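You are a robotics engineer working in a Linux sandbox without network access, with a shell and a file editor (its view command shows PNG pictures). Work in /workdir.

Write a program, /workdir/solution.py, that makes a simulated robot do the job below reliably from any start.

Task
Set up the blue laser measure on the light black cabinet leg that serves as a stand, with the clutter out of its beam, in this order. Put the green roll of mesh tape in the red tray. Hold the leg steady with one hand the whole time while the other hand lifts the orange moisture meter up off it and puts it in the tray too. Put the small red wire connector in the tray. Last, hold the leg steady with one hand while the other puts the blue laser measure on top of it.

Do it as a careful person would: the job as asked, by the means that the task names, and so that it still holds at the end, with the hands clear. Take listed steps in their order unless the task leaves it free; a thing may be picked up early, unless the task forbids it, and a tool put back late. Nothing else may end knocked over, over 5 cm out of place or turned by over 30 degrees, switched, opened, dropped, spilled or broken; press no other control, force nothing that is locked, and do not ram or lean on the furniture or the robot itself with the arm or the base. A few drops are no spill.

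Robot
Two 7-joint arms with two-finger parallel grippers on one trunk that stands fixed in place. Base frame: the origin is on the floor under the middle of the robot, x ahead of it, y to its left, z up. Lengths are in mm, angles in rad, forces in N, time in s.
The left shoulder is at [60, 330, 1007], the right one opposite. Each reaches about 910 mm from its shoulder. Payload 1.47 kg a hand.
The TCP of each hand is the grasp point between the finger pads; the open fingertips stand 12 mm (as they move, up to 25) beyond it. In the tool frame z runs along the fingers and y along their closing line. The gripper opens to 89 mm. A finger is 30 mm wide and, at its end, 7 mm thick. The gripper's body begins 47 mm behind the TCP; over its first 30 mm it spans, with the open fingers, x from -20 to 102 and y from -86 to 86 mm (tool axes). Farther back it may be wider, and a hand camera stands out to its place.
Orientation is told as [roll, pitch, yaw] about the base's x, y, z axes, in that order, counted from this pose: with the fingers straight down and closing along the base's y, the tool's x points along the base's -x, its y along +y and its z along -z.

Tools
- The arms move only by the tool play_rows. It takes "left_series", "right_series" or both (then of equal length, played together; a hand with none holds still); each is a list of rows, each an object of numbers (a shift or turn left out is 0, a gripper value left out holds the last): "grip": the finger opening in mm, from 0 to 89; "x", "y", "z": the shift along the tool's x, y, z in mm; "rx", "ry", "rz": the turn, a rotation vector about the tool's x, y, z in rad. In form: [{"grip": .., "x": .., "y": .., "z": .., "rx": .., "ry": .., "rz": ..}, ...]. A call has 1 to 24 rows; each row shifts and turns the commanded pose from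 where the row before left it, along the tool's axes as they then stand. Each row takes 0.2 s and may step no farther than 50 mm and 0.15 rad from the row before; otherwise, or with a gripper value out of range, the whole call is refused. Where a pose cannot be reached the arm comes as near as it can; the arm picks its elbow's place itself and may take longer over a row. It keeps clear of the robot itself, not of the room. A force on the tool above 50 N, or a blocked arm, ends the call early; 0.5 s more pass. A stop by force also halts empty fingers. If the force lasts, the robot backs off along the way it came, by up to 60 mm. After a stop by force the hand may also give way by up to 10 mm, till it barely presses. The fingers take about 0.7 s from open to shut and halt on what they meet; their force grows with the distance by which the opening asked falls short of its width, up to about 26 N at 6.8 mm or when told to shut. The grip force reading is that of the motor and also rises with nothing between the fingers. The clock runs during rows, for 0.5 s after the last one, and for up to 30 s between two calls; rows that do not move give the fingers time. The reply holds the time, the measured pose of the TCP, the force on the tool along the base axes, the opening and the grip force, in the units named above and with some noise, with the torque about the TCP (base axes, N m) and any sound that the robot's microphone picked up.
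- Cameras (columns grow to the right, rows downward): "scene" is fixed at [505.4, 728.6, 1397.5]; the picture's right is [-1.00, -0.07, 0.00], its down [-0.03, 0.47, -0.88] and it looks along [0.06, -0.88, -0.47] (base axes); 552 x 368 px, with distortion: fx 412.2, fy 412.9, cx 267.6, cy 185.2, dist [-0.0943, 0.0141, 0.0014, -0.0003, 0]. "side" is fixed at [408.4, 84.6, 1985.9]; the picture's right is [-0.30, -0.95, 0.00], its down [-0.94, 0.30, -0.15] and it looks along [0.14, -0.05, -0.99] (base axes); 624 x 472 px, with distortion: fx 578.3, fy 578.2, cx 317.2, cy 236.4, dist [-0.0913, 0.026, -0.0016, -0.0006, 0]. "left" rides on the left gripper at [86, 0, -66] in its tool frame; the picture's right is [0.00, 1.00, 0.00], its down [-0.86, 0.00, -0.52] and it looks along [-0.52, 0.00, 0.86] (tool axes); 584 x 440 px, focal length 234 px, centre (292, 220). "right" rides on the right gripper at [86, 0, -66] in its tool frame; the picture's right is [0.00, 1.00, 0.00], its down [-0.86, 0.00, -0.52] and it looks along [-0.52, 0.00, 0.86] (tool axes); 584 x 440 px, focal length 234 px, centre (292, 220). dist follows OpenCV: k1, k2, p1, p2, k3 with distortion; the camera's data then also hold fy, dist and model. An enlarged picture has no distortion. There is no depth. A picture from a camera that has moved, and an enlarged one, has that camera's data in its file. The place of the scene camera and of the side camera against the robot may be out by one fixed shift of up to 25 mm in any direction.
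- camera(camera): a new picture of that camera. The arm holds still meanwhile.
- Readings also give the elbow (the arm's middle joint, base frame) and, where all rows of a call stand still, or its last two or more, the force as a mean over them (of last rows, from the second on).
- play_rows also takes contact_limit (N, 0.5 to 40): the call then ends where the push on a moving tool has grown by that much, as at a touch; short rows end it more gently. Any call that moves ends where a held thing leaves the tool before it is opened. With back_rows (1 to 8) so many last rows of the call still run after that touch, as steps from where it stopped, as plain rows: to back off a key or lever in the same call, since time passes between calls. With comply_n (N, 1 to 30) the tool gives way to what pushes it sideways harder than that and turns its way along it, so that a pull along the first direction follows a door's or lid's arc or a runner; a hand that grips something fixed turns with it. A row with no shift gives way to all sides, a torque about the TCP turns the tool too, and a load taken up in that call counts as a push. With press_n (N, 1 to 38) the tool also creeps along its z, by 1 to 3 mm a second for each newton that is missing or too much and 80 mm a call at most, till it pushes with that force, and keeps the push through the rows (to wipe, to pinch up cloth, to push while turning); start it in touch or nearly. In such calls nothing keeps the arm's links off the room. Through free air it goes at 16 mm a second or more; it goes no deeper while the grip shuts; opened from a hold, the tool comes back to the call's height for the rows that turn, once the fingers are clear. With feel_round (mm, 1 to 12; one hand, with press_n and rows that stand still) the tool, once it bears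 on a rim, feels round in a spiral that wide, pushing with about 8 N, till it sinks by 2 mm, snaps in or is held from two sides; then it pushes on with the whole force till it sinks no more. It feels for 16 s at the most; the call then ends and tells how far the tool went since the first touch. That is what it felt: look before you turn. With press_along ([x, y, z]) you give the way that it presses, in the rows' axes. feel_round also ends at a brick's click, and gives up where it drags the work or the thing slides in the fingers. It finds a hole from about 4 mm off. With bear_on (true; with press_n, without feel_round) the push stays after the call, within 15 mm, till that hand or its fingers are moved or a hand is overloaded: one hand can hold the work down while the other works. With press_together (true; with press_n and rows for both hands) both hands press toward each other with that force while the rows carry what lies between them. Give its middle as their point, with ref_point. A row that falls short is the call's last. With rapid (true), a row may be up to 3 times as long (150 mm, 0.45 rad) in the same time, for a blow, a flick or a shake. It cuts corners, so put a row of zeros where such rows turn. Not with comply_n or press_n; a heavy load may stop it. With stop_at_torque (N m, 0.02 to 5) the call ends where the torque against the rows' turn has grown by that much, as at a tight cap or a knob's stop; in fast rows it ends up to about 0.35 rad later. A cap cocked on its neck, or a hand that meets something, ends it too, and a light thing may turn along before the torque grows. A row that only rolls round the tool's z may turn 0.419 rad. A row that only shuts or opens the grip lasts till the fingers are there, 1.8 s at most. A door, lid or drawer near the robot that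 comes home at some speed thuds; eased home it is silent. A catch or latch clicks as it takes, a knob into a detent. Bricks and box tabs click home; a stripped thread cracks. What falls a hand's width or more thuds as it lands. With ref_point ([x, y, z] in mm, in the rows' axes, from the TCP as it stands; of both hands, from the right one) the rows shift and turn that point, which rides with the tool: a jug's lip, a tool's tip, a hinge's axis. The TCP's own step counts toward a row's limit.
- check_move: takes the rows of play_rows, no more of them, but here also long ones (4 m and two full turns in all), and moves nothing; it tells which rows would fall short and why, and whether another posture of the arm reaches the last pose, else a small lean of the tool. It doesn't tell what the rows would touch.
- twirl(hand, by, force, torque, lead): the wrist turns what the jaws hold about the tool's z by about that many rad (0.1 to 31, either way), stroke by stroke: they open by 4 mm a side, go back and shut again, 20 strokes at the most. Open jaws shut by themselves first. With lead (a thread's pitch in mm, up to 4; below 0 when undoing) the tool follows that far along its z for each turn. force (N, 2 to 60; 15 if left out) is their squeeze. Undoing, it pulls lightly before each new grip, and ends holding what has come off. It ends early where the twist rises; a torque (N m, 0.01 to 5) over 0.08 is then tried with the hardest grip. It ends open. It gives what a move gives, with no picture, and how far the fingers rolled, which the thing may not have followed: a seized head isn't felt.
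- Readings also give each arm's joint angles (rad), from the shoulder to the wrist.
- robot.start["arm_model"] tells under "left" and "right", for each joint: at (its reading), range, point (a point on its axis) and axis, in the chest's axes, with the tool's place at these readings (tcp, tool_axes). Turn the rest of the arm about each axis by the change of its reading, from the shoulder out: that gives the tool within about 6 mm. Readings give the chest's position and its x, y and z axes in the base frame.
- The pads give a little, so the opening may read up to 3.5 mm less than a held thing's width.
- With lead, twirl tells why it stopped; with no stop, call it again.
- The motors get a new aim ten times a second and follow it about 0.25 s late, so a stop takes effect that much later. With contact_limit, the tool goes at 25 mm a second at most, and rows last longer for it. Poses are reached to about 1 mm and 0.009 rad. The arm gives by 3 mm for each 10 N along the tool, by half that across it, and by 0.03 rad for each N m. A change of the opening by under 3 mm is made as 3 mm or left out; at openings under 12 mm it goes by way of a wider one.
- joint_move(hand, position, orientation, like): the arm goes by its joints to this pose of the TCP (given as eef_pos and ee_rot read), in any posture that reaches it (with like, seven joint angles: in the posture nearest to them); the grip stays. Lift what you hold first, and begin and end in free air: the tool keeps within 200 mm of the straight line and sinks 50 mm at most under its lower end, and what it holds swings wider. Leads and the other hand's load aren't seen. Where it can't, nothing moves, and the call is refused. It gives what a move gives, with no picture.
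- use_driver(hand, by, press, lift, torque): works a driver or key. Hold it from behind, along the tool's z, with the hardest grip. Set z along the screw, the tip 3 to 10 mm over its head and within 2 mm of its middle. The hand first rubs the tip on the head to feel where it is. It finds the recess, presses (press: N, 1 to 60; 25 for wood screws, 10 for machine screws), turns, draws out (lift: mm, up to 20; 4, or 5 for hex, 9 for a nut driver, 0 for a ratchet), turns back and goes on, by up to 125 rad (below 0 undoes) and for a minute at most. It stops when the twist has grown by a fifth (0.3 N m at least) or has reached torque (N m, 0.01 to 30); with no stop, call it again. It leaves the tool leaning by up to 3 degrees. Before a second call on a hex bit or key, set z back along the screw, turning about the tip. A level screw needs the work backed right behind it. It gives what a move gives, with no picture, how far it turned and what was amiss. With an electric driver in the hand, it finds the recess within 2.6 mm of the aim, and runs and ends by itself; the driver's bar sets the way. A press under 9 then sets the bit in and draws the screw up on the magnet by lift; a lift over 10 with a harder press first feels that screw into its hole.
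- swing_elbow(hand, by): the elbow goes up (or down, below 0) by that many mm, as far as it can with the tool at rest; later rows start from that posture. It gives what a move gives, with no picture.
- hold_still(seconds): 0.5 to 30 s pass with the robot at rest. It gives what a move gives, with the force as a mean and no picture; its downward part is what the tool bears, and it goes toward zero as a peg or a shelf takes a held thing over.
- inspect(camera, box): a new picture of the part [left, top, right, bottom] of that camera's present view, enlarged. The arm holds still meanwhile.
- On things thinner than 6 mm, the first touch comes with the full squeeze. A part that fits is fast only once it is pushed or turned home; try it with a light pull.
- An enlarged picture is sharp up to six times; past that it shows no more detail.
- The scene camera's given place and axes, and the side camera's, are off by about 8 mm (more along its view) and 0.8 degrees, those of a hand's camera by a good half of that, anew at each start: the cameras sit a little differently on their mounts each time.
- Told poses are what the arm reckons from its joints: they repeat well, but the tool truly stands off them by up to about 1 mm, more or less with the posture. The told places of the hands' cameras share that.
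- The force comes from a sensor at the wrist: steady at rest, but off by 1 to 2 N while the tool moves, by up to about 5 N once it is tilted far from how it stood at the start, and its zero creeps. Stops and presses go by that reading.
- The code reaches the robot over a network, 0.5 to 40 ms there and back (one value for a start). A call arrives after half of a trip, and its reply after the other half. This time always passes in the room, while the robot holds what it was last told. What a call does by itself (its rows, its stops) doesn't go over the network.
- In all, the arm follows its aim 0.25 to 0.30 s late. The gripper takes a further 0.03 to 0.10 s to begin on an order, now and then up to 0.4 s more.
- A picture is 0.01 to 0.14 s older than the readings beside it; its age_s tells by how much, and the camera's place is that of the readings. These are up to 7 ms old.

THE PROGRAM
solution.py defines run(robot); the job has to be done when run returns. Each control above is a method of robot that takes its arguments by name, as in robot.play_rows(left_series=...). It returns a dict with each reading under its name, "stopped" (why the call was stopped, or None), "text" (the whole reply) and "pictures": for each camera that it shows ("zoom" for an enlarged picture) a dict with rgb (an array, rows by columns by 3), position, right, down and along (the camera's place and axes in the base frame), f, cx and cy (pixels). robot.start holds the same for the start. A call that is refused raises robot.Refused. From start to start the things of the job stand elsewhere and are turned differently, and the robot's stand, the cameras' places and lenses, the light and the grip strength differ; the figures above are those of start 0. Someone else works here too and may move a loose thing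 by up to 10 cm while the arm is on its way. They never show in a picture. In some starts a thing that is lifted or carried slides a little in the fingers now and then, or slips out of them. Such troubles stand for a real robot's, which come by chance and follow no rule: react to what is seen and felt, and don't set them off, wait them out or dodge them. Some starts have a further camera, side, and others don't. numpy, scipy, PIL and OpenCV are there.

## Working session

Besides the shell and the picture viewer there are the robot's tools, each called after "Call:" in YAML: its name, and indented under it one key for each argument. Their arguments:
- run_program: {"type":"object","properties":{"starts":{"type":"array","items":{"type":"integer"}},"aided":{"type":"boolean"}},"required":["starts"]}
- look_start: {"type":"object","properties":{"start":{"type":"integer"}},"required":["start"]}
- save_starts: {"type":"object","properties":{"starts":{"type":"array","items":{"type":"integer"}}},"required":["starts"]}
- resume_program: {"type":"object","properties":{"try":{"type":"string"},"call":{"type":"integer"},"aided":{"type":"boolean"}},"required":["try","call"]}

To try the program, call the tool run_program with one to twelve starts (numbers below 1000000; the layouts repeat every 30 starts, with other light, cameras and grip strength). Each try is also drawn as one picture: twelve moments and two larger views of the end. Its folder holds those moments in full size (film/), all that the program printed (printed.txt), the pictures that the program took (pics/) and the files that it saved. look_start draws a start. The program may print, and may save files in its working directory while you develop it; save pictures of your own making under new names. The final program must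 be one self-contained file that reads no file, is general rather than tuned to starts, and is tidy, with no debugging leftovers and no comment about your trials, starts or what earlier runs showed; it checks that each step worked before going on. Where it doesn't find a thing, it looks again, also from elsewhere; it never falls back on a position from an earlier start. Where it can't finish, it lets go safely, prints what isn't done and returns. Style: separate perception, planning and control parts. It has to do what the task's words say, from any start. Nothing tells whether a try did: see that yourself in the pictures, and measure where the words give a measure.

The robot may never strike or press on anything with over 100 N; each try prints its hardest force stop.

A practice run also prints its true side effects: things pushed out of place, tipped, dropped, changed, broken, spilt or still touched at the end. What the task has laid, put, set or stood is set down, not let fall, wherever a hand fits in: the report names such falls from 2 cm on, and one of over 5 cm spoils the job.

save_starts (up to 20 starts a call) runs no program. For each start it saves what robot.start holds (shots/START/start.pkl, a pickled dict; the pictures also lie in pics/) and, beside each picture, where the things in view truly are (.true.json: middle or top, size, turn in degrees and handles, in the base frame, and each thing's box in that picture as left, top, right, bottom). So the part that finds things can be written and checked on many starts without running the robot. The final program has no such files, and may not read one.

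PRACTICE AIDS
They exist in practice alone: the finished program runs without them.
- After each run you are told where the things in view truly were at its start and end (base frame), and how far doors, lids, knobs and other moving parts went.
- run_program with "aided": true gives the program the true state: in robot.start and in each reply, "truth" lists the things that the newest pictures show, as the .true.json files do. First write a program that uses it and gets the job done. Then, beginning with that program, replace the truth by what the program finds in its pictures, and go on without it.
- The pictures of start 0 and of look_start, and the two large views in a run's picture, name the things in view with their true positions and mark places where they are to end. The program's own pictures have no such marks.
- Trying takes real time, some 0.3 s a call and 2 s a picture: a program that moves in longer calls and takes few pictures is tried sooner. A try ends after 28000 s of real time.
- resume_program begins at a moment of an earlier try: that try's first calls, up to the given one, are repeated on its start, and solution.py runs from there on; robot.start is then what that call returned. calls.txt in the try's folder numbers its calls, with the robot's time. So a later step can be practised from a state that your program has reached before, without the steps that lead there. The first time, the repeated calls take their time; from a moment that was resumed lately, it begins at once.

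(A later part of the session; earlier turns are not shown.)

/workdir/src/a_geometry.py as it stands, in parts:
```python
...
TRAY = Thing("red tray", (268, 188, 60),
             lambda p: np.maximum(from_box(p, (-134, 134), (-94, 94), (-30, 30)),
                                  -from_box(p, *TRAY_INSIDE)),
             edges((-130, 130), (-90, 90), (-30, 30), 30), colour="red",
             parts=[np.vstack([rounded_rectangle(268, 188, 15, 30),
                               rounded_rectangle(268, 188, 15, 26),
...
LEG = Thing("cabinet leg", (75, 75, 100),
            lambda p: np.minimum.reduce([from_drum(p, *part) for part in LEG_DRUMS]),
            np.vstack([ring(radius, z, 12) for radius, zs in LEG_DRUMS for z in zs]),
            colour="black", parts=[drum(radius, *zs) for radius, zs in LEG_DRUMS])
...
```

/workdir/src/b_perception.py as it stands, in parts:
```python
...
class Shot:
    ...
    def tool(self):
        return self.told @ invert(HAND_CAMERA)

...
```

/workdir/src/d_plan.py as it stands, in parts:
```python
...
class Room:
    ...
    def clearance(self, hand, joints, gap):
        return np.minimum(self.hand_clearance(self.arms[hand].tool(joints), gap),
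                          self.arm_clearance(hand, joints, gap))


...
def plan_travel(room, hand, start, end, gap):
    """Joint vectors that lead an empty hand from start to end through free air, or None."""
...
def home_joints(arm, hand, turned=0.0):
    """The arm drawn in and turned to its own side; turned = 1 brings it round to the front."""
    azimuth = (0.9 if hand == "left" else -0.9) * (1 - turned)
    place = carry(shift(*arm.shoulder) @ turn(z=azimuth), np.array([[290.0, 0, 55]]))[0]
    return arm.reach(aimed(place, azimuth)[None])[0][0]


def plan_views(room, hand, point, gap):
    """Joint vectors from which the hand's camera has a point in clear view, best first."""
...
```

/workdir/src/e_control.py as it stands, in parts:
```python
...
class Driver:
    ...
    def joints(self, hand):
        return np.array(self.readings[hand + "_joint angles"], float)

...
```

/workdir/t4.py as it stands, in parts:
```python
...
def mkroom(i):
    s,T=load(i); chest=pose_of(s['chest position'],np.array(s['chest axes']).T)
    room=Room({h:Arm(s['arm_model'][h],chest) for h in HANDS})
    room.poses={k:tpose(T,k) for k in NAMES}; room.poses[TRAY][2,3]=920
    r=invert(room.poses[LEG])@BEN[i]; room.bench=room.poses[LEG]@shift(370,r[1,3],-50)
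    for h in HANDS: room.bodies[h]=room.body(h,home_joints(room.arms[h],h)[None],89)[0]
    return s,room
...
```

```bash
cd /workdir && cat src/b_perception.py
```

```text
# ======================================================================================
# Perception
# ======================================================================================

# Ranges of hue (degrees), saturation and value.
COLOURS = {
    "green": ((85, 0.16, 0.12), (175, 1, 1)),
    "red": ((-15, 0.48, 0.15), (13, 1, 1)),
    "orange": ((14, 0.58, 0.25), (30, 1, 1)),
    "blue": ((188, 0.17, 0.12), (240, 1, 1)),
    "wood": ((18, 0.12, 0.2), (50, 0.6, 1)),
}


class Shot:
    """One picture, without distortion, and the place that its camera is told to have.

    mounts holds a correction for each camera. gap is the opening of the camera's own hand,
    bodies are balls round the arms in its view and things the known poses of the things.
    """

    def __init__(self, camera, picture, mounts, gap=None, bodies=(), things=()):
        self.camera, self.mounts, self.gap = camera, mounts, gap
        self.bodies, self.things = np.reshape(bodies, (-1, 4)), dict(things)
        self.lens = np.array([[picture["f"], 0, picture["cx"]],
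                              [0, picture.get("fy", picture["f"]), picture["cy"]], [0, 0, 1]])
        rgb = np.ascontiguousarray(picture["rgb"])
        if picture.get("dist") is not None:
            rgb = cv2.undistort(rgb, self.lens, np.array(picture["dist"], float))
        self.rgb = cv2.GaussianBlur(rgb.astype(np.float32) / 255, (0, 0), 0.6)
        self.hsv = cv2.cvtColor(self.rgb, cv2.COLOR_RGB2HSV)
        self.hsv[..., 0] = (self.hsv[..., 0] + 60) % 360 - 60
        self.size = np.array(rgb.shape[1::-1])
        axes = np.column_stack([picture["right"], picture["down"], picture["along"]])
        self.told = pose_of(picture["position"], Rotation.from_matrix(axes).as_matrix())
        self.masks = {}

    @property
    def pose(self):
        return self.told @ nudge(self.mounts[self.camera])

    @property
    def tool(self):
        return self.told @ invert(HAND_CAMERA)

    def mask(self, colour):
        if colour not in self.masks:
            saturation, value = self.hsv[..., 1], self.hsv[..., 2]
            if colour == "grey":
                found = (saturation < 0.22) | (value < 0.16)
            elif colour == "black":
                found = ((saturation < 0.3) & (value < 0.5)) | (value < 0.16)
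            else:
                low, high = (np.array(end, np.float32) for end in COLOURS[colour])
                found = cv2.inRange(self.hsv, low, high) > 0
            self.masks[colour] = found.astype(np.float32)
        return self.masks[colour]

    def project(self, points):
        """Pixels and depths of points."""
        local = carry(invert(self.pose), points)
        depth = local[..., 2]
        return (local @ self.lens.T)[..., :2] / np.maximum(depth, 1e-3)[..., None], depth

    def on_level(self, pixels, height):
        """Where the rays through these pixels meet a level plane."""
        pose = self.pose
        rays = np.c_[pixels, np.ones(len(pixels))] @ invert(self.lens).T @ pose[:3, :3].T
        return pose[:3, 3] + rays * (height - pose[2, 3]) / np.minimum(rays[:, 2:], -1e-3)

    def shows(self, pixels, border=2):
        return np.all((pixels >= border) & (pixels < self.size - 1 - border), axis=-1)

    def silhouette(self, parts, pose, grow=0):
        image = np.zeros(self.size[::-1], np.uint8)
        for part in parts:
            pixels, depth = self.project(carry(pose, part))
            if (depth > 8).sum() > 2:
                hull = cv2.convexHull(np.round(pixels[depth > 8] * 8).astype(np.int32))
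                cv2.fillConvexPoly(image, hull, 1, shift=3)
        if grow:
            change = cv2.dilate if grow > 0 else cv2.erode
            image = change(image, np.ones((2 * abs(grow) + 1,) * 2, np.uint8))
        return image

    def behind_robot(self):
        """The pixels that the robot's own fingers or arms take up."""
        if "robot" not in self.masks:
            image = np.zeros(self.size[::-1], np.uint8)
            if self.camera in HANDS:
                shape = fingers(self.gap)
                image = self.silhouette(shape.parts + shape.covers, self.tool, grow=6)
            pixels, depths = self.project(self.bodies[:, :3])
            for pixel, depth, radius in zip(pixels, depths, self.bodies[:, 3]):
                if depth > radius:
                    size = self.lens[0, 0] * radius / depth
                    cv2.circle(image, tuple(int(value) for value in pixel), int(size), 1, -1)
            self.masks["robot"] = image.astype(np.float32)
        return self.masks["robot"]

    def behind_things(self, points, itself):
        """Which points are hidden by the other things."""
        rays = self.pose[:3, 3] - points
        spans = length(rays)[:, None]
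        walk = points[:, None] + (rays / spans)[:, None] * np.minimum(
            np.arange(6, 240, 7), spans)[..., None]
        hidden = np.zeros(len(points), bool)
        for thing, pose in self.things.items():
            near = length(walk - pose[:3, 3]) < thing.radius
            if thing is not itself and near.any():
                near[near] = thing.distance(carry(invert(pose), walk[near])) < 0
                hidden |= near.any(axis=1)
        return hidden


def sample(image, pixels):
    """The image between its pixels, at an array of (column, row)."""
    grid = pixels.reshape(-1, pixels.shape[-2], 2).astype(np.float32)
    values = cv2.remap(image, grid, None, cv2.INTER_LINEAR, borderMode=cv2.BORDER_REPLICATE)
    return values.reshape(pixels.shape[:-1] + image.shape[2:])


def trace(shot, part, pose):
    """Points of a convex part on its outline in a picture, with the outward normals there."""
    pixels, depth = shot.project(carry(pose, part))
    if depth.min() < 15:
        return np.zeros((0, 3)), np.zeros((0, 2))
    start = cv2.convexHull(pixels.astype(np.float32), returnPoints=False)[:, 0]
    end = np.roll(start, -1)
    sides = pixels[end] - pixels[start]
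    spans = np.maximum(length(sides), 1e-6)
    marks = np.r_[0, np.cumsum(spans)]
    at = np.linspace(0, marks[-1], int(np.clip(marks[-1] / 3, 24, 200)), endpoint=False)
    side = np.searchsorted(marks, at, "right") - 1
    share = ((at - marks[side]) / spans[side])[:, None]
    return (part[start[side]] * (1 - share) + part[end[side]] * share,
            sides[side, ::-1] * [1, -1] / spans[side, None])


def outline(shot, shape, pose):
    """Where a shape's colour ends in a picture: points of the shape, normals out of the colour."""
    points, normals = map(np.vstack, zip(*[trace(shot, part, pose) for part in shape.parts]))
    if len(points) and len(shape.parts + shape.covers) > 1:
        beside = shot.project(carry(pose, points))[0] + 2 * normals
        body = shot.silhouette(shape.parts + shape.covers, pose).astype(np.float32)
        free = sample(body, beside) < 0.5
        points, normals = points[free], normals[free]
    if shape.display is not None:
        camera = carry(invert(pose), shot.pose[None, :3, 3])[0] - shape.display.mean(axis=0)
        if camera[2] > 0.3 * length(camera):
            inner, inward = trace(shot, shape.display, pose)
            points, normals = np.vstack([points, inner]), np.vstack([normals, -inward])
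    return points, normals


def find_edges(shot, colour, pixels, normals, reach):
    """How far along each normal the colour ends, to a fraction of a pixel; nan if it doesn't."""
    steps = np.arange(-reach - 5, reach + 5.1, 0.5)
    lines = pixels[:, None] + steps[:, None] * normals[:, None]
    total = np.cumsum(sample(shot.mask(colour), lines), axis=1)
    fall = (2 * total[:, 6:-6] - total[:, :-12] - total[:, 12:]) / 6
    best = np.argmax(fall - 0.35 * np.abs(steps[6:-6]) / reach, axis=1)
    rows = np.arange(len(pixels))
    rgb = sample(shot.rgb, lines)
    contrast = length(rgb[:, 2:] - rgb[:, :-2])
    window = best[:, None] + 6 + np.arange(-3, 6)
    strength = contrast[rows[:, None], np.minimum(window - 1, contrast.shape[1] - 1)]
    weights = (strength / (strength.max(axis=1, keepdims=True) + 1e-6)) ** 4 + 1e-9
    offsets = np.sum(weights * (steps[0] + 0.5 * window), axis=1) / weights.sum(axis=1)
    return np.where(fall[rows, best] > 0.5, offsets, np.nan)


class Sighting:
    """A shape's pose, as it is being fitted to its outline in some pictures.

    play tells how far the pose may move along and about the given axes.
    """

    def __init__(self, shape, pose, shots, play, axes=np.eye(3)):
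        self.shape, self.pose, self.shots = shape, pose, shots
        self.play, self.axes = np.array(play, float), axes
        self.moved = np.zeros(6)
        self.support = self.in_view = 0.0

    def move(self, step):
        self.moved += step
        self.pose = pose_of(self.pose[:3, 3] + self.axes @ step[:3],
                            (turn(*(self.axes @ step[3:])) @ self.pose)[:3, :3])

    def measure(self, shot, reach):
        """Edge offsets, their slopes by own pose and by camera mount, and the share in view."""
        points, normals = outline(shot, self.shape, self.pose)
        points = carry(self.pose, points)
        pixels, _ = shot.project(points)
        seen = shot.shows(pixels)
        if seen.any() and self.shape.colour != "grey":
            seen &= sample(shot.behind_robot(), pixels) < 0.5
            seen[seen] = ~shot.behind_things(points[seen], self.shape)
        if not seen.any():
            return np.zeros(0), np.zeros((0, 6)), np.zeros((0, 6)), 0.0
        points, normals, pixels = points[seen], normals[seen], pixels[seen]
        offsets = find_edges(shot, self.shape.colour, pixels, normals, reach)
        camera = shot.pose
        local = carry(invert(camera), points)
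        scaled = normals * shot.lens.diagonal()[:2]
        slope = np.c_[scaled, -np.sum(scaled * local[:, :2], axis=1) / local[:, 2]] / local[:, 2:]
        pull = slope @ camera[:3, :3].T
        by_pose = np.c_[pull @ self.axes, np.cross(points - self.pose[:3, 3], pull) @ self.axes]
        return offsets, by_pose, -np.c_[slope, np.cross(local, slope)], seen.mean()


def adjust(sightings, reaches=(12, 12, 8, 5, 3, 3), cameras=()):
    """Move the sightings, and the mounts of the named cameras, till outlines lie on edges."""
    mounts = sightings[0].shots[0].mounts
    play = np.concatenate([s.play for s in sightings] + [mount_play(c) for c in cameras])
    for reach in reaches:
        moved = np.concatenate([s.moved for s in sightings] + [mounts[c] for c in cameras])
        normal, rhs = np.diag(play ** -2.0), -moved * play ** -2.0
        for index, sighting in enumerate(sightings):
            fits, shares = [], []
            for shot in sighting.shots:
                offsets, by_pose, by_mount, share = sighting.measure(shot, reach)
                fits.append(np.abs(offsets) < 1.6)
                shares.append(share)
                good = np.isfinite(offsets)
                slopes = np.zeros((good.sum(), len(play)))
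                slopes[:, 6 * index:6 * index + 6] = by_pose[good]
                if shot.camera in cameras:
                    column = 6 * (len(sightings) + cameras.index(shot.camera))
                    slopes[:, column:column + 6] = by_mount[good]
                weights = 0.3 / (1 + (offsets[good] / (0.3 * reach)) ** 2) ** 2
                normal += slopes.T @ (slopes * weights[:, None])
                rhs += slopes.T @ (weights * offsets[good])
            fits = np.concatenate(fits)
            sighting.support = fits.mean() if len(fits) else 0.0
            sighting.in_view = max(shares)
        steps = np.linalg.solve(normal, rhs).reshape(-1, 6)
        for sighting, step in zip(sightings, steps):
            sighting.move(step)
        for camera, step in zip(cameras, steps[len(sightings):]):
            mounts[camera] = mounts[camera] + step


def mount_play(camera):
    return np.repeat((4.0, 0.008) if camera in HANDS else (18.0, 0.015), 3)


LOOSE = 1e3
FIXED = 1e-4


def resting(thing, pose, shots):
    """A sighting of a thing that lies flat: it may slide, and turn about the upright."""
    spins = not (thing.round and abs(pose[2, 2]) > 0.9)
    return Sighting(thing, pose, shots, (LOOSE, LOOSE, FIXED, FIXED, FIXED, 1 if spins else FIXED))


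def patches(shot, thing, height, hidden):
    """Convex patches of a thing's colour that are about as large as it would be at a height."""
    mask = (shot.mask(thing.colour) > 0) & (shot.behind_robot() == 0) & (hidden == 0)
    count, labels, stats, middles = cv2.connectedComponentsWithStats(mask.astype(np.uint8))
    for label in sorted(range(1, count), key=lambda k: -stats[k, cv2.CC_STAT_AREA])[:40]:
        area = stats[label, cv2.CC_STAT_AREA]
        place = shot.on_level(middles[label][None], height)[0]
        if area < 6 or not (100 < place[0] < 1150 and abs(place[1]) < 900):
            continue
        whole = shot.silhouette(thing.parts, shift(*place)).sum()
        if 0.15 * whole < area < 2.2 * whole:
            hull = cv2.convexHull(cv2.findNonZero((labels == label).astype(np.uint8)))
            yield place, cv2.fillConvexPoly(np.zeros(mask.shape, np.float32), hull, 1.0)


def guesses(shot, thing, level, attitude, hidden):
    """For each patch of its colour, the pose in which a thing lies best within the patch."""
    height = thing.standing(0, 0, level, 0, attitude)[2, 3]
    offsets = corners(*[np.linspace(-0.4, 0.4, 7) * thing.radius] * 2, (0,))
    spins = not (thing.round and abs(attitude[2, 2]) > 0.9)
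    turns = [turn(z=yaw) @ attitude for yaw in np.arange(0, np.pi if spins else 0.1, np.pi / 12)]
    for place, patch in patches(shot, thing, height, hidden):
        poses = np.array([shift(*(place + offset)) @ spin for offset in offsets for spin in turns])
        pixels, _ = shot.project(carry(poses, thing.skin * 0.92))
        unseen = ~shot.shows(pixels) | (sample(shot.behind_robot(), pixels) > 0.5)
        inside = np.where(unseen, 0.7, sample(cv2.blur(patch, (5, 5)), pixels)).mean(axis=1)
        best = poses[np.argmax(inside)]
        yield best
        if thing.display is not None or attitude[2, 0] ** 2 > 0.5:
            yield pose_of(best[:3, 3], (turn(z=np.pi) @ best)[:3, :3])


def merit(sighting):
    return sighting.support * min(1.0, sighting.in_view / 0.7)


def find(thing, shots, rests, known=(), expected=None, allowed=lambda pose: True):
    """The best sighting of a thing in these pictures, or None.

    rests lists the (level, attitude) pairs to try; known holds (thing, pose) pairs whose
    pixels are not the thing; an expected pose is taken at once if the pictures bear it out.
    """
    found = []
    if expected is not None:
        found.append(resting(thing, expected, shots))
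        adjust(found, (8, 5, 3, 3))
        if merit(found[0]) > 0.7:
            return found[0]
    for shot in shots:
        hidden = np.zeros(shot.size[::-1], np.uint8)
        for neighbour, pose in known:
            hidden |= shot.silhouette(neighbour.parts, pose, grow=2)
        for level, attitude in rests:
            for pose in guesses(shot, thing, level, attitude, hidden):
                if allowed(pose):
                    sighting = resting(thing, pose, [shot])
                    adjust([sighting], (5, 3, 3) if thing is CONNECTOR else (16, 12, 8, 5, 3))
                    sighting.shots = shots
                    adjust([sighting], (5, 3, 3))
                    found.append(sighting)
    best = max(found, key=merit, default=None)
    return best if best is not None and merit(best) > 0.42 else None


def find_in_hand(thing, shot, held):
    """Where a held thing lies in the tool frame, starting from where it was; None if not seen."""
    tool = shot.tool
    play = (20, 4, 20, 0.2, 0.3, 0.1) if thing is TAPE else (20, 1.0, 20, 0.03, 0.3, 0.03)
    slides = [np.eye(4)] + [shift(x, 0, z) @ turn(y=pitch) for x, z, pitch in itertools.product(
        (0, -14, 14), (0, 12), (0, -0.3, 0.3))][1:]
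    found = []
    for slide in slides:
        found.append(Sighting(thing, tool @ slide @ held, [shot], play, tool[:3, :3]))
        adjust(found[-1:], (24, 16, 12, 8, 5, 3, 3))
        if found[-1].support > 0.62:
            break
    best = max(found, key=lambda sighting: sighting.support)
    note('in hand', thing.name, best.support, best.in_view, len(found), (invert(held) @ invert(tool) @ best.pose)[:3, 3], np.degrees(apart(held, invert(tool) @ best.pose)[1]))  #DEV
    return invert(tool) @ best.pose if best.support > 0.4 and best.in_view > 0.15 else None


def align_cameras(shots, known, free=True):
    """Correct the cameras' mounts on the things and the fingers; returns the things' poses."""
    cameras = tuple(sorted({shot.camera for shot in shots}))
    things = [resting(thing, pose, shots) for thing, pose in known]
    hands = [Sighting(fingers(shot.gap), shot.tool, [shot], [FIXED] * 6)
             for shot in shots if shot.camera in HANDS]
    plays = [sighting.play for sighting in things]
    for sighting in things:
        sighting.play = np.full(6, FIXED)
    adjust(things + hands, (24, 20, 16, 12), cameras)
    for sighting, play in zip(things, plays):
        sighting.play = play if free else sighting.play
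    adjust(things + hands, (12, 8, 8, 5, 3, 3), cameras)
    return things


def bench_map(shots, known, cells):
    """Mean brightness and warmth of bench cells over the pictures; nan where none shows them."""
    total, weights = np.zeros(cells.shape[:-1] + (2,)), np.zeros(cells.shape[:-1])
    for shot in shots:
        pixels, depth = shot.project(cells)
        hidden = shot.behind_robot() + sum(shot.silhouette(t.parts, p, grow=3) for t, p in known)
        seen = shot.shows(pixels) & (depth > 50) & (sample(hidden, pixels) < 0.5)
        red, _, blue = np.moveaxis(np.log(sample(shot.rgb, pixels) + 0.04), -1, 0)
        weight = seen * (shot.lens[0, 0] / np.maximum(depth, 200)) ** 2
        total += weight[..., None] * np.stack([red, red - blue], axis=-1)
        weights += weight
    return (total / np.where(weights > 0, weights, np.nan)[..., None]).astype(np.float32)


def find_bench(shots, known):
    """The pose of the bench's free front corner: x out past its end, y toward the wall.

    The front edge is a dark band beside the wooden top. The bench goes on as far as that
    band does, or as far as things stand on it.
    """
    x, y, _ = np.mean([pose[:3, 3] for _, pose in known], axis=0)
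    cell, half = 4.0, 150
    marks = np.arange(-half, half + 1) * cell
    grid = np.stack(np.meshgrid(marks, marks, [0.0]), axis=-1)[:, :, 0]
    top = bench_map(shots, known, grid + [x, y, BENCH_TOP])
    best = (-np.inf, None)
    for yaw in np.radians(np.arange(-165, -60, 1.0)):
        turned = sample(top, carry(turn(z=yaw), grid[:half])[..., :2] / cell + half)
        step = turned[4:] - turned[:-4]
        edge = np.minimum(np.clip(step[..., 0] / 0.6, 0, 1), np.clip(step[..., 1] / 0.2, 0, 1))
        runs = np.cumsum(np.nan_to_num(edge - 0.3) * (marks > -350), axis=1)
        runs = cv2.blur(runs, (1, 3))
        row, column = np.unravel_index(np.argmax(runs), runs.shape)
        if runs[row, column] > best[0]:
            corner = shift(marks[column], marks[row + 2] - 18)
            best = runs[row, column], shift(x, y, BENCH_TOP) @ turn(z=yaw) @ corner
    if best[0] < 15:
        return None
    farthest = max(carry(invert(best[1]) @ pose, thing.skin)[:, 0].max() for thing, pose in known)
    return best[1] @ shift(max(0.0, farthest))
```

```bash
cd /workdir && cat src/e_control.py src/f_task.py src/dev_hooks.py build.py
```

```text
# ======================================================================================
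# Control
# ======================================================================================

FINGERS_DOWN = np.diag([-1.0, 1.0, -1.0])


class Driver:
    """The robot's controls in terms of poses, and its latest readings."""

    def __init__(self, robot):
        self.robot = robot
        self.readings = dict(robot.start)

    def tool(self, hand):
        spin = Rotation.from_euler("xyz", self.readings[hand + "_ee_rot"]).as_matrix()
        return pose_of(self.readings[hand + "_eef_pos"], spin @ FINGERS_DOWN)

    def joints(self, hand):
        return np.array(self.readings[hand + "_joint angles"], float)

    def gap(self, hand):
        return float(np.clip(self.readings[hand + "_finger_gap"], 0, OPEN))

    def picture(self, camera):
        return self.robot.camera(camera=camera)["pictures"][camera]

    def command(self, control, **arguments):
        """Run a control; gives the reason why it stopped early, or None."""
        reply = getattr(self.robot, control)(**arguments)
        self.readings.update(reply)
        trace_call(self, control, arguments, reply)  #DEV
        return reply["stopped"]

    def glide(self, hand, goal, step=35.0, **options):
        """Move the tool straight to a pose, starting and ending gently."""
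        start = self.tool(hand)
        distance, angle = apart(start, goal)
        count = int(np.ceil(max(distance / step, angle / min(0.13, step / 200), 1)))
        shares = np.r_[0.3, 0.7, np.ones(count - 1), 0.7, 0.3] if step > 8 else np.ones(count)
        shares /= shares.sum()
        spin = Rotation.from_matrix(start[:3, :3].T @ goal[:3, :3]).as_rotvec()
        rows = []
        for share, done in zip(shares, np.cumsum(shares) - shares):
            axes = (start @ turn(*(done * spin)))[:3, :3]
            row = share * np.r_[(goal - start)[:3, 3] @ axes, spin]
            rows.append(dict(zip(("x", "y", "z", "rx", "ry", "rz"), row.tolist())))
        for first in range(0, len(rows), 24):
            stopped = self.command("play_rows", **{hand + "_series": rows[first:first + 24]}, **options)
            if stopped:
                return stopped
        return None

    def swing(self, hand, joints, tool):
        """Move an arm by its joints to a tool pose."""
        angles = Rotation.from_matrix(tool[:3, :3] @ FINGERS_DOWN).as_euler("xyz")
        return self.command("joint_move", hand=hand, position=tool[:3, 3].tolist(),
                            orientation=angles.tolist(), like=joints.tolist())

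    def grip(self, hand, *gaps):
        """Take the fingers through these openings."""
        rows = [{"grip": float(np.clip(gap, 0, OPEN))} for gap in gaps]
        return self.command("play_rows", **{hand + "_series": rows})

    def squeeze(self, hand, width):
        """Close on something of about this width, slowly where the pads meet it."""
        self.grip(hand, *np.arange(min(self.gap(hand) - 3, width + 9), width - 7, -3), 0)
        return self.gap(hand)


# ======================================================================================
# The task
# ======================================================================================

class Setback(Exception):
    """Things are not as planned; the step starts again from a fresh look."""


class Unfinished(Exception):
    """A step can't be done."""


UPRIGHT = np.eye(4)
ON_ITS_SIDE = {CONNECTOR: [turn(y=np.pi / 2)], METER: [turn(x=np.pi / 2), turn(x=np.pi)],
               LASER: [turn(x=np.pi / 2), turn(x=np.pi)]}


class Job:
    def __init__(self, robot):
        self.driver = Driver(robot)
        start = robot.start
        chest = pose_of(start["chest position"], np.array(start["chest axes"]).T)
        self.room = Room({hand: Arm(start["arm_model"][hand], chest) for hand in HANDS})
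        self.mounts = {camera: np.zeros(6) for camera in start["pictures"]}
        self.fixed_cameras = [camera for camera in start["pictures"] if camera not in HANDS]
        self.hold = None
        self.load = None
        self.stowed = []
        self.update_bodies()

    # ---- Looking ---------------------------------------------------------------------

    def update_bodies(self):
        for hand in HANDS:
            joints = self.driver.joints(hand)[None]
            self.room.bodies[hand] = self.room.body(hand, joints, self.driver.gap(hand))[0]

    def shoot(self, camera, picture=None):
        self.update_bodies()
        things = dict(self.room.poses)
        if self.load:
            things[self.load.thing] = self.driver.tool(self.load.hand) @ self.load.held
        bodies = np.vstack([self.room.bodies[hand] for hand in HANDS if hand != camera])
        gap = self.driver.gap(camera) if camera in HANDS else None
        shot = Shot(camera, picture or self.driver.picture(camera), self.mounts, gap, bodies, things)
        keep_shot(self, shot)  #DEV
        return shot

    def rests(self, thing):
        """The levels and attitudes in which a thing may be found."""
        rests = [(BENCH_TOP, UPRIGHT)]
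        if thing in (METER, LASER):
            rests.append((LEG_TOP, UPRIGHT))
        return rests + [(BENCH_TOP, attitude) for attitude in ON_ITS_SIDE.get(thing, ())]

    def sight(self, thing, shots):
        """Look for a thing in these pictures and note where it is; tells whether it was seen."""
        room = self.room
        known = [(neighbour, pose) for neighbour, pose in room.poses.items()
                 if thing is CONNECTOR and neighbour in (TRAY, LASER, METER)]
        found = find(thing, shots, self.rests(thing), known, room.poses.get(thing),
                     lambda pose: room.bench is None or room.over_bench(pose[:3, 3], -15)[0])
        note_sight(self, thing, shots, found)  #DEV
        if found is None:
            return False
        pose = found.pose
        if TRAY in room.poses and thing is not TRAY and self.in_tray(thing, pose):
            found = resting(thing, thing.standing(*pose[:2, 3], TRAY_FLOOR, 0, pose_of(rotation=pose[:3, :3])), shots)
            adjust([found], (5, 3, 3))
        room.poses[thing] = found.pose
        return True

    def in_tray(self, thing, pose):
        local = carry(invert(self.room.poses[TRAY]) @ pose, thing.skin)
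        return from_box(local, *TRAY_INSIDE).max() < 6 and local[:, 2].min() < -18

    def on_leg(self, pose, within):
        return (length((pose - self.room.poses[LEG])[:2, 3]) < within and pose[2, 3] > LEG_TOP)

    def view(self, hand, point, unlike=()):
        """Bring a hand's camera to a view of a point, from another side than those given."""
        self.update_bodies()
        for view in plan_views(self.room, hand, point, OPEN):
            if all(abs(wrap(view.azimuth - azimuth)) > 0.9 for azimuth in unlike):
                if self.travel(hand, view.joints):
                    return view.azimuth
        return None

    def survey(self):
        """Find the bench and the things, and correct the cameras' mounts."""
        room = self.room
        shots = [self.shoot(camera, picture) for camera, picture in self.driver.readings["pictures"].items()]
        for thing in (TRAY, METER, TAPE, LASER):
            rests = [(LEG_TOP if thing is METER else BENCH_TOP, UPRIGHT)]
            found = [find(thing, [shot], rests) for shot in shots]
            found = [(merit(one) + 0.3 * (one.shots[0].camera != "scene"), one.pose) for one in found if one]
            if found:
                room.poses[thing] = max(found, key=lambda pair: pair[0])[1]
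        self.align(shots)
        if METER in room.poses:
            room.poses[LEG] = LEG.standing(*room.poses[METER][:2, 3], BENCH_TOP)
        middle = np.mean([room.poses[thing][:3, 3] for thing in (TRAY, LEG) if thing in room.poses], axis=0)
        for hand in HANDS:
            self.park(hand)
        shots = [self.shoot(camera) for camera in self.fixed_cameras]
        for hand in HANDS:
            azimuths = []
            for _ in range(2):
                azimuth = self.view(hand, middle, azimuths)
                if azimuth is not None:
                    azimuths.append(azimuth)
                    shots.append(self.shoot(hand))
            self.park(hand)
        self.align(shots)
        note('mounts', {c: m * [1, 1, 1, 57.3, 57.3, 57.3] for c, m in self.mounts.items()})  #DEV
        close = [shot for shot in shots if shot.camera in HANDS]
        for thing in (TRAY, METER, LEG, TAPE, LASER, CONNECTOR):
            self.sight(thing, close) or self.sight(thing, shots)

    def align(self, shots):
        room = self.room
        known = [(thing, pose) for thing, pose in room.poses.items() if thing is not LEG]
        for sighting in align_cameras(shots, known):
            room.poses[sighting.shape] = sighting.pose
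        bench = find_bench(shots, list(room.poses.items()))
        room.bench = room.bench if bench is None else bench
        note('bench', room.bench[:2, 3], np.degrees(heading(room.bench[:, 0])))  #DEV

    def search(self, thing):
        """Find a thing: with the fixed cameras, then with a hand's, from one place after another."""
        self.sight(thing, [self.shoot(camera) for camera in self.fixed_cameras])
        spots = carry(self.room.bench, corners((-380, -620, -150), (170, 400), (0,)))
        for spot in ([self.room.poses[thing][:3, 3]] * 2 if thing in self.room.poses else []) + list(spots):
            hands = sorted(self.free_hands(), key=lambda h: length(spot - self.room.arms[h].shoulder))
            for hand in hands:
                self.make_way(hand)
                if self.view(hand, spot) is not None:
                    if self.sight(thing, [self.shoot(hand)]):
                        return
                    break
        self.room.poses.pop(thing, None)
        raise Unfinished(f"the {thing.name} can't be found")

    def confirm(self, thing, hand, tolerance):
        """Check with a hand's camera that a thing still is where the plan has it."""
        before = self.room.poses[thing]
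        if not self.sight(thing, [self.shoot(hand)]):
            raise Setback(f"the {thing.name} is not where it was")
        distance, angle = apart(before, self.room.poses[thing])
        if distance + angle * thing.radius * (not thing.round) > tolerance:
            raise Setback(f"the {thing.name} has moved")

    # ---- Moving ----------------------------------------------------------------------

    def free_hands(self):
        return [hand for hand in HANDS if not (self.hold and self.hold.hand == hand)]

    def travel(self, hand, joints):
        """Move an empty hand through free air; tells whether there was a way."""
        driver, arm = self.driver, self.room.arms[hand]
        if np.abs(driver.joints(hand) - joints).max() < 0.03:
            return True
        self.update_bodies()
        stops = plan_travel(self.room, hand, driver.joints(hand), joints, driver.gap(hand))
        for stop in stops or ():
            stopped = driver.swing(hand, stop, arm.tool(stop[None])[0])
            if stopped:
                raise Setback(f"the {hand} arm was stopped: {stopped}")
        return stops is not None

    def park(self, hand):
        self.travel(hand, home_joints(self.room.arms[hand], hand))
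        if self.driver.gap(hand) < OPEN - 3:
            self.driver.grip(hand, OPEN)

    def make_way(self, hand):
        if other(hand) in self.free_hands():
            self.park(other(hand))

    def follow(self, hand, waypoints, **options):
        for waypoint in waypoints:
            stopped = self.driver.glide(hand, waypoint, **options)
            if stopped:
                raise Setback(f"the {hand} hand was stopped: {stopped}")

    def approach(self, grasp, thing):
        """Bring the open fingers round a thing, following it with the camera on the way."""
        hand, driver, room = grasp.hand, self.driver, self.room
        if abs(driver.gap(hand) - grasp.opening) > 2:
            driver.grip(hand, grasp.opening)
        if not self.travel(hand, grasp.way_in.path[-1]):
            raise Setback(f"there is no way to the {thing.name}")
        planned = room.poses[thing]
        way = grasp.way_in.waypoints[-2::-1] + [grasp.tool]
        if len(way) == 1:
            way.insert(0, between(grasp.way_in.waypoints[0], grasp.tool, 50, 1)[0])
        for waypoint in way:
            self.confirm(thing, hand, 8)
            now = room.poses[thing]
            moved = shift(*(now - planned)[:3, 3]) if thing.round else now @ invert(planned)
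            self.follow(hand, [moved @ waypoint], step=8, contact_limit=6)

    def pick(self, plan, thing):
        grasp, hand = plan.grasp, plan.hand
        self.approach(grasp, thing)
        held = invert(self.driver.tool(hand)) @ self.room.poses[thing]
        gap = self.driver.squeeze(hand, grasp.width)
        note('gripped', thing.name, gap, grasp.width)  #DEV
        if abs(gap - grasp.width) > 9:
            self.driver.grip(hand, grasp.opening)
            raise Setback(f"the fingers missed the {thing.name}")
        self.load = SimpleNamespace(hand=hand, thing=thing, held=held, width=gap)
        del self.room.poses[thing]
        off = shift(*(self.driver.tool(hand) - grasp.tool)[:3, 3])
        self.follow(hand, [off @ waypoint for waypoint in plan.lift.waypoints], step=8)

    def check_load(self):
        """Measure how the thing lies in the hand; gives the picture."""
        load = self.load
        if self.driver.gap(load.hand) < load.width - 7:
            raise Setback(f"the {load.thing.name} slipped out")
        shot = self.shoot(load.hand)
        if load.thing is not CONNECTOR:
            held = find_in_hand(load.thing, shot, load.held)
            load.held = load.held if held is None else held
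        return shot

    def deliver(self, targets):
        load, driver = self.load, self.driver
        hand, thing = load.hand, load.thing
        self.check_load()
        delivery = plan_delivery(self.room, hand, driver.joints(hand), thing, load.held, load.width,
                                 targets(self.room, thing, UPRIGHT))
        if delivery is None:
            raise Unfinished(f"there is no way to set the {thing.name} down")
        self.follow(hand, delivery.carry.waypoints[:-1])
        self.check_load()
        down = shift(z=delivery.short) @ delivery.target @ invert(load.held)
        self.follow(hand, [shift(z=driver.tool(hand)[2, 3] - down[2, 3]) @ down])
        stopped = driver.glide(hand, shift(z=6) @ down, step=5, contact_limit=4)
        stopped = stopped or driver.glide(hand, shift(z=-4 * (not delivery.short)) @ down, step=1.5, contact_limit=2.5)
        note('set down', stopped, (driver.tool(hand) - down)[:3, 3])  #DEV
        self.room.poses[thing] = driver.tool(hand) @ load.held
        self.load = None
        driver.grip(hand, *np.arange(load.width + 3, delivery.opening, 4), delivery.opening)
        self.room.poses[thing] = delivery.target
        off = shift(*(driver.tool(hand) - delivery.tool)[:3, 3])
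        self.follow(hand, [off @ waypoint for waypoint in delivery.way_out.waypoints], step=15)
        self.sight(thing, [self.shoot(hand)])

    def take_hold(self, hold):
        self.approach(hold, LEG)
        gap = self.driver.squeeze(hold.hand, hold.width)
        note('holding', gap)  #DEV
        self.hold = hold

    def release_hold(self):
        hold, self.hold = self.hold, None
        self.driver.grip(hold.hand, *np.arange(hold.width + 3, 60, 4), hold.opening)
        self.follow(hold.hand, hold.way_in.waypoints, step=15)

    # ---- Steps -----------------------------------------------------------------------

    def step(self, thing, targets, steady):
        room = self.room
        for hand in HANDS:
            self.park(hand)
        self.update_bodies()
        options = []
        for hand in HANDS:
            for plan in plan_moves(room, hand, thing, targets(room, thing, UPRIGHT), 2):
                hold = steady and plan_hold(room.imagined(bodies={hand: np.zeros((0, 4))}), other(hand), swept_balls(room, plan, thing))
                if hold or not steady:
                    options.append((plan.cost + (hold.cost if hold else 0), plan, hold))
        if not options:
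            raise Unfinished(f"no plan for the {thing.name}")
        _, plan, hold = min(options, key=lambda option: option[0])
        note_plan(plan, hold)  #DEV
        if hold:
            self.take_hold(hold)
        self.pick(plan, thing)
        self.deliver(targets)
        if hold:
            self.park(plan.hand)
            self.release_hold()


def run(robot):
    start_trace(robot)  #DEV
    job = Job(robot)
    try:
        job.survey()
        job.step(TAPE, tray_targets, False)
        job.step(METER, tray_targets, True)
        job.step(CONNECTOR, tray_targets, False)
        job.step(LASER, leg_targets, True)
        for hand in HANDS:
            job.park(hand)
    except (Setback, Unfinished, robot.Refused) as error:
        print("Not done:", error)


import pickle, time
np.set_printoptions(precision=1, suppress=True, linewidth=220)
DEV = SimpleNamespace(n=0, shots=0, file=None, truth={}, t0=time.time(), clock=0)
TRUE = {TRAY: 'punch list tray', TAPE: 'mesh tape', METER: 'moisture meter', LASER: 'laser measure', CONNECTOR: 'wire connector', LEG: 'cabinet leg'}
def note(*a):
    if DEV.file:
        print('%5.1f|%4.0f' % (DEV.clock, time.process_time()), *[('%.2f' % x if isinstance(x, (float, np.floating)) else x) for x in a], file=DEV.file, flush=True)
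def start_trace(robot):
    DEV.file = open('trace.txt', 'w')
def trace_call(driver, control, arguments, reply):
    DEV.n += 1; DEV.clock = reply['clock']
    h = arguments.get('hand') or ('left' if 'left_series' in arguments else 'right')
    rows = arguments.get(h + '_series', [])
    extra = [l for l in reply['text'].split('\n') if l.strip() and not l.startswith(('left_', 'right_', 'chest', 'clock'))]
    dq = ' dq %.2f' % np.abs(driver.joints(h) - arguments['like']).max() if 'like' in arguments else ''
    note('  >', h[0], control[:5], len(rows), driver.tool(h)[:3, 3], 'F', np.array(reply[h + '_wrist_force']), 'g', driver.gap(h), dq, reply['stopped'] or '', ' '.join(extra)[:260])
def keep_shot(job, shot):
    DEV.shots += 1; shot.number = DEV.shots
    im = cv2.resize((shot.rgb[:, :, ::-1] * 255).astype('u1'), None, fx=1, fy=1)
    for thing, pose in shot.things.items():
        for p in shot.project(carry(pose, outline(shot, thing, pose)[0]))[0]:
            if shot.shows(p): im[int(round(p[1])), int(round(p[0]))] = (255, 255, 0)
    cv2.imwrite('s%03d.jpg' % DEV.shots, im)
def note_sight(job, thing, shots, found):
    old = job.room.poses.get(thing)
    note('sight', thing.name, [s.camera[0] + str(s.number) for s in shots], *(('none',) if found is None else (found.pose[:3, 3], '%.0f' % np.degrees(heading(found.pose[:, 0])), 'up %.0f' % found.pose[2, 2], 'sup', found.support, 'view', found.in_view, 'moved', '-' if old is None else apart(old, found.pose)[0])))
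def note_plan(p, hold):
    g = p.grasp; d = p.delivery
    note('PLAN %s %.1f(g%.1f t%.0f x%.0f o%d|d%.1f sh%d cl%.0f)' % (p.hand[0], p.cost, g.cost, np.degrees(np.arccos(-g.tool[2, 2])), length(g.held[:3, 3]), g.opening - g.width, d.cost, d.short, d.carry.clearance), hold and 'hold %.1f spare %.0f slope %.0f' % (hold.cost, hold.spare, np.degrees(np.arcsin(-hold.tool[2, 2]))))
import sys,glob
dev='final' not in sys.argv
src=''.join(open(f).read() for f in sorted(glob.glob('/workdir/src/[a-h]_*.py')))
if dev:
    src+=open('/workdir/src/dev_hooks.py').read()
    for a in sys.argv[1:]:
        if a.endswith('.py'): src+='\n\n'+open(a).read()
else: src=''.join(l for l in src.splitlines(True) if '#DEV' not in l)
open('/workdir/'+('lib.py' if 'lib' in sys.argv else 'solution.py'),'w').write(src)
compile(src,'solution','exec')
```

```bash
cd /workdir && cat t1.py t2.py t4.py dev.py tile.py; ls runs; cat runs/007_start2/printed.txt; cat runs/007_start2/calls.txt
```

```text
exec(open('src/a_geometry.py').read()); exec(open('src/b_perception.py').read())
from dev import load
import time,pickle
np.set_printoptions(precision=0,suppress=True,linewidth=200)
NAMES={TRAY:'punch list tray',TAPE:'mesh tape',METER:'moisture meter',LASER:'laser measure',CONNECTOR:'wire connector',LEG:'cabinet leg'}
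def tpose(T,k): t=T[NAMES[k]]; return shift(*t['centre'])@turn(z=np.radians(t['yaw']))@shift(-7.5 if k is METER else 0)
if __name__=='__main__':
  out={}
  for i in range(40):
    s,T=load(i); t0=time.time(); m={c:np.zeros(6) for c in s['pictures']}
    shots=[Shot(c,p,m,s.get(c+'_finger_gap')) for c,p in s['pictures'].items()]
    line=f'{i:2d}'; known=[]
    for k in (TRAY,TAPE,METER,LASER):
        f=[(find(k,[sh],[(LEG_TOP if k is METER else BENCH_TOP,np.eye(4))]),sh) for sh in shots]
        line+=' |'+' '.join(sh.camera[:2]+'%.0f/%.0f/%d'%(*apart(r.pose,tpose(T,k))*np.array([1,0 if k.round else 57.3])%[1e9,180 if k is TRAY else 999],merit(r)*10) for r,sh in f if r)
        known.append((k,max([r for r,sh in f if r],key=lambda r:merit(r)+.3*(r.shots[0].camera in HANDS)).pose))
    B=find_bench(shots,known); out[i]=B
    L=tpose(T,LEG); r=invert(L)@B
    print(line,' B',r[:2,3],'%.0f'%np.degrees(heading(r[:,0])),'%.1fs'%(time.time()-t0))
  pickle.dump(out,open('bench.pkl','wb'))
from t1 import *
out={}
for i in range(40):
  s,T=load(i); line=f'{i:2d}'
  for noside in (0,1):
    t0=time.time(); m={c:np.zeros(6) for c in s['pictures']}
    shots=[Shot(c,p,m,s.get(c+'_finger_gap')) for c,p in s['pictures'].items() if not(noside and c=='side')]
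    known=[]
    for k in (TRAY,TAPE,METER,LASER):
        f=[find(k,[sh],[(LEG_TOP if k is METER else BENCH_TOP,np.eye(4))]) for sh in shots]; f=[r for r in f if r]
        if f: known.append((k,max(f,key=lambda r:merit(r)+.3*(r.shots[0].camera!='scene')).pose))
    S=align_cameras(shots,known); known=[(r.shape,r.pose) for r in S]
    line+=' |'+' '.join('%.0f/%d'%(apart(r.pose,tpose(T,r.shape))[0],merit(r)*10) for r in S)
    B=find_bench(shots,known)
    if not noside: out[i]=B
    L=tpose(T,LEG); r=invert(L)@B
    line+=f' B {r[:2,3]} {np.degrees(heading(r[:,0])):.0f}'
  print(line,'%.1fs'%(time.time()-t0))
pickle.dump(out,open('bench.pkl','wb'))
from t1 import *
exec(open('src/c_arm.py').read()); exec(open('src/d_plan.py').read())
import sys
BEN=pickle.load(open('bench.pkl','rb'))
def mkroom(i):
    s,T=load(i); chest=pose_of(s['chest position'],np.array(s['chest axes']).T)
    room=Room({h:Arm(s['arm_model'][h],chest) for h in HANDS})
    room.poses={k:tpose(T,k) for k in NAMES}; room.poses[TRAY][2,3]=920
    r=invert(room.poses[LEG])@BEN[i]; room.bench=room.poses[LEG]@shift(370,r[1,3],-50)
    for h in HANDS: room.bodies[h]=room.body(h,home_joints(room.arms[h],h)[None],89)[0]
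    return s,room
def desc(p):
    if not p: return '-'
    g=p.grasp;d=p.delivery
    return '%s %.1f(g%.1f t%.0f x%.0f o%d|d%.1f sh%d cl%.0f)'%(p.hand[0],p.cost,g.cost,np.degrees(np.arccos(-g.tool[2,2])),length(g.held[:3,3]),g.opening-g.width,d.cost,d.short,d.carry.clearance)
I=np.eye(4)
if __name__=='__main__':
  for i in (map(int,sys.argv[1:]) if sys.argv[1:] else range(30)):
    s,room=mkroom(i); t0=time.time(); line=f'{i:2d}'
    tr=[plan_travel(room,h,np.array(s[h+'_joint angles']),home_joints(room.arms[h],h),89) for h in HANDS]
    line+=' home '+''.join('-' if t is None else str(len(t)) for t in tr)
    P=[p for h in HANDS for p in plan_moves(room,h,TAPE,tray_targets(room,TAPE,I),1)]; p=min(P,key=lambda p:p.cost,default=None)
    line+=' TAPE '+desc(p)+' %.0fs'%(time.time()-t0); t0=time.time()
    for sgn in (-1,1):
        r2=room.imagined({TAPE:room.poses[TRAY]@shift(47*sgn,0,-1)}); best=None
        for h in HANDS:
            for p in plan_moves(r2,h,METER,tray_targets(r2,METER,I),2):
                H=plan_hold(r2.imagined(bodies={h:np.zeros((0,4))}),other(h),swept_balls(r2,p,METER))
                if H and (best is None or p.cost+H.cost<best[0]): best=(p.cost+H.cost,p,H)
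        line+=' M%+d '%sgn+(desc(best[1])+' H%.1f sp%.0f'%(best[2].cost,best[2].spare) if best else '-')
    print(line,'%.0fs'%(time.time()-t0),flush=True)
import pickle, json, glob, numpy as np
from scipy.spatial.transform import Rotation as Rot
R0=np.diag([-1.,1,-1])
def load(i):
    s=pickle.load(open(f'shots/{i}/start.pkl','rb'))
    T={}
    for f in glob.glob(f'shots/{i}/pics/*.true.json'):
        for t in json.load(open(f))['things']:
            if 'centre' in t: T[t['name']]=t
            elif 'top' in t and t['name'] not in T: T[t['name']]=dict(t,centre=t['top'])
    return s,T
def toolR(rpy): return Rot.from_euler('xyz',rpy).as_matrix()@R0
import sys, cv2, numpy as np, os
out=sys.argv[1]; nc=int(sys.argv[2]); fs=sys.argv[3:]
ims=[]
for f in fs:
    im=cv2.imread(f); c=np.zeros((440,584,3),np.uint8)
    s=min(584/im.shape[1],440/im.shape[0]); im=cv2.resize(im,None,fx=s,fy=s); c[:im.shape[0],:im.shape[1]]=im[:440,:584]
    cv2.putText(c,os.path.basename(f)[:-4],(5,20),0,0.6,(0,255,255),2); ims.append(c)
while len(ims)%nc: ims.append(np.zeros_like(ims[0]))
cv2.imwrite(out,np.vstack([np.hstack(ims[k:k+nc]) for k in range(0,len(ims),nc)]))
003_start0
004_start10
005_start0
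005_start12
005_start2
005_start3
005_start9
006_start25
007_start2
Not done: there is no way to the mesh tape
1 4.3 s joint_move
2 7.7 s joint_move
3 7.7 s camera
4 7.8 s camera
5 10.2 s joint_move
6 10.2 s camera
7 12.5 s joint_move
8 12.5 s camera
9 15.4 s joint_move
10 18.4 s joint_move
11 19.7 s joint_move
12 19.7 s camera
13 21.9 s joint_move
14 21.9 s camera
15 36.2 s play_rows
```

View /workdir/runs/007_start2/film.png

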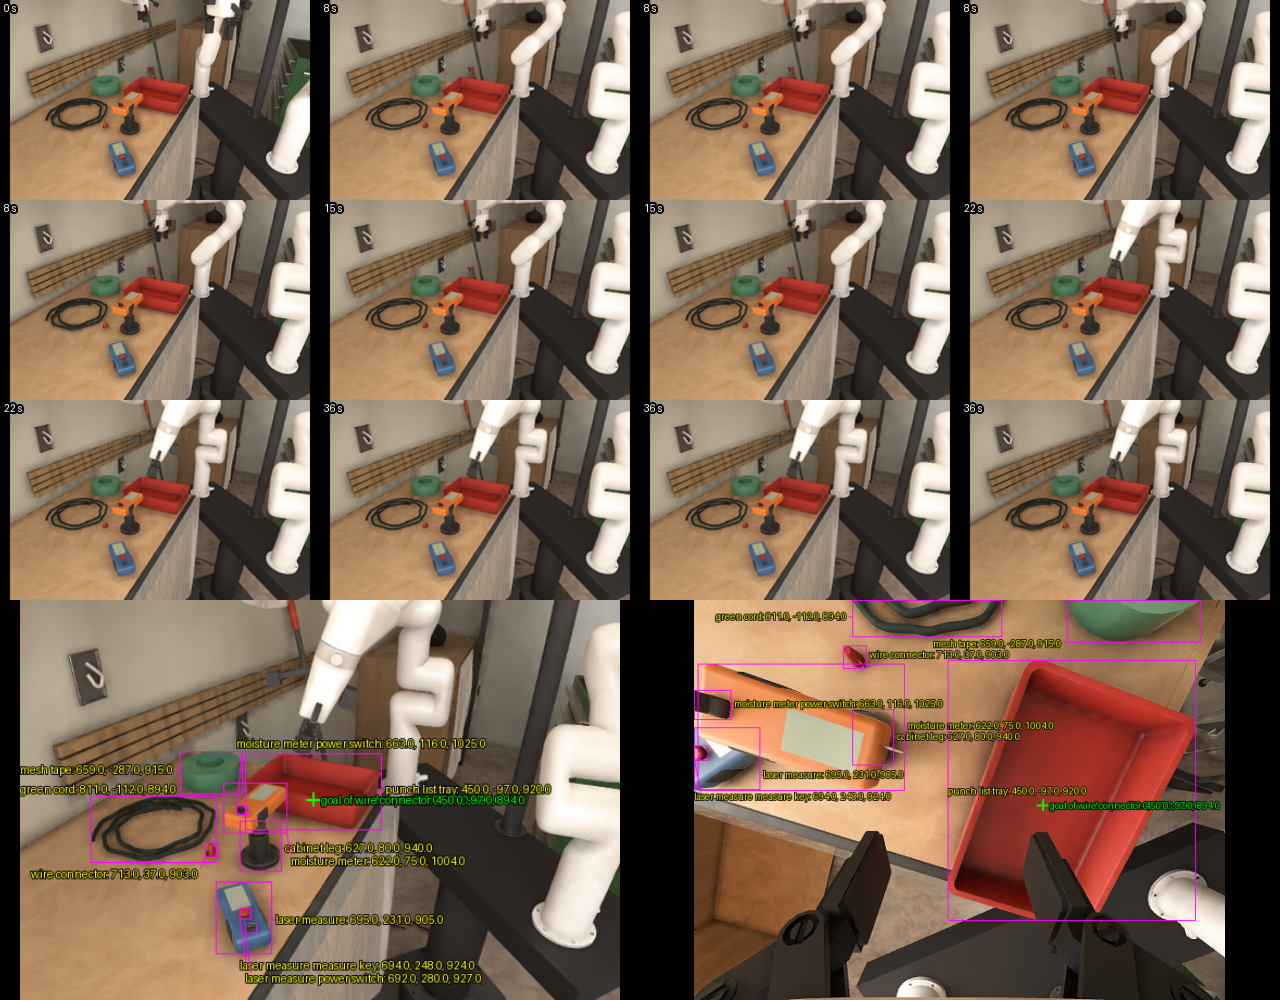

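```bash
cd /workdir && export OMP_NUM_THREADS=1 && cat > t5.py <<'EOF'
from t4 import *
s,room=mkroom(2)
mid=(room.poses[TRAY][:3,3]+room.poses[LEG][:3,3])/2
h='right'; arm=room.arms[h]
V=plan_views(room,h,mid,89)
home=home_joints(arm,h)
np.set_printoptions(precision=2)
print(home, room.clearance(h,home[None],89))
for v in V[:12]:
    t0=time.time()
    r=plan_travel(room,h,v.joints,home,89); r2=plan_travel(room,h,home,v.joints,89)
    print(np.degrees(v.azimuth).round(), arm.tool(v.joints[None])[0,:3,3], v.joints, room.clearance(h,v.joints[None],89), r and len(r), r2 and len(r2), '%.1f'%(time.time()-t0))
EOF
python t5.py
```

```text
[-0.9  -0.65 -0.    2.34 -0.    1.45 -0.  ] [21.]
34.0 [ 472.4   -52.92 1073.85] [ 0.59 -0.35 -0.    2.34 -0.    0.54 -0.  ] [21.] 2 2 0.7
4.0 [ 498.9   -11.2  1089.56] [ 0.78 -0.01 -0.08  1.8  -0.23  1.08  0.72] [21.] None None 3.5
4.0 [ 459.05  -13.92 1073.85] [ 0.9  -0.23 -0.09  2.16 -0.59  0.82  1.06] [21.] 2 2 1.0
34.0 [ 464.63  -58.14 1123.33] [ 0.59 -0.4  -0.    2.24 -0.    0.69 -0.  ] [21.] 2 2 0.7
-26.0 [ 502.85    8.96 1089.56] [ 0.9   0.17 -0.13  1.55 -0.32  1.32  1.29] [21.] None None 3.5
-26.0 [ 466.98   26.53 1073.85] [ 1.16  0.09 -0.22  1.76 -0.62  1.25  1.59] [21.] None 3 2.8
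4.0 [ 502.65  -10.95 1139.77] [ 0.79  0.01 -0.08  1.63 -0.22  1.22  0.68] [21.] None None 3.6
4.0 [ 449.71  -14.56 1123.33] [ 0.94 -0.27 -0.1   2.06 -0.55  0.96  1.01] [21.] 2 2 1.2
-56.0 [ 516.36   24.45 1089.56] [ 0.9   0.44 -0.15  1.14 -0.28  1.63  1.74] [21.] None None 3.2
-56.0 [ 494.08   57.6  1073.85] [ 1.12  0.55 -0.25  1.08 -0.45  1.7   1.86] [21.] None None 2.9
4.0 [ 424.61  -16.27 1048.33] [ 0.88 -0.35  0.01  2.41 -1.05  0.7   1.54] [21.] 2 2 0.1
64.0 [ 488.28 -111.02 1048.33] [ 0.3  -0.35 -0.01  2.41  1.05  0.7  -1.54] [21.] 1 1 0.0
```

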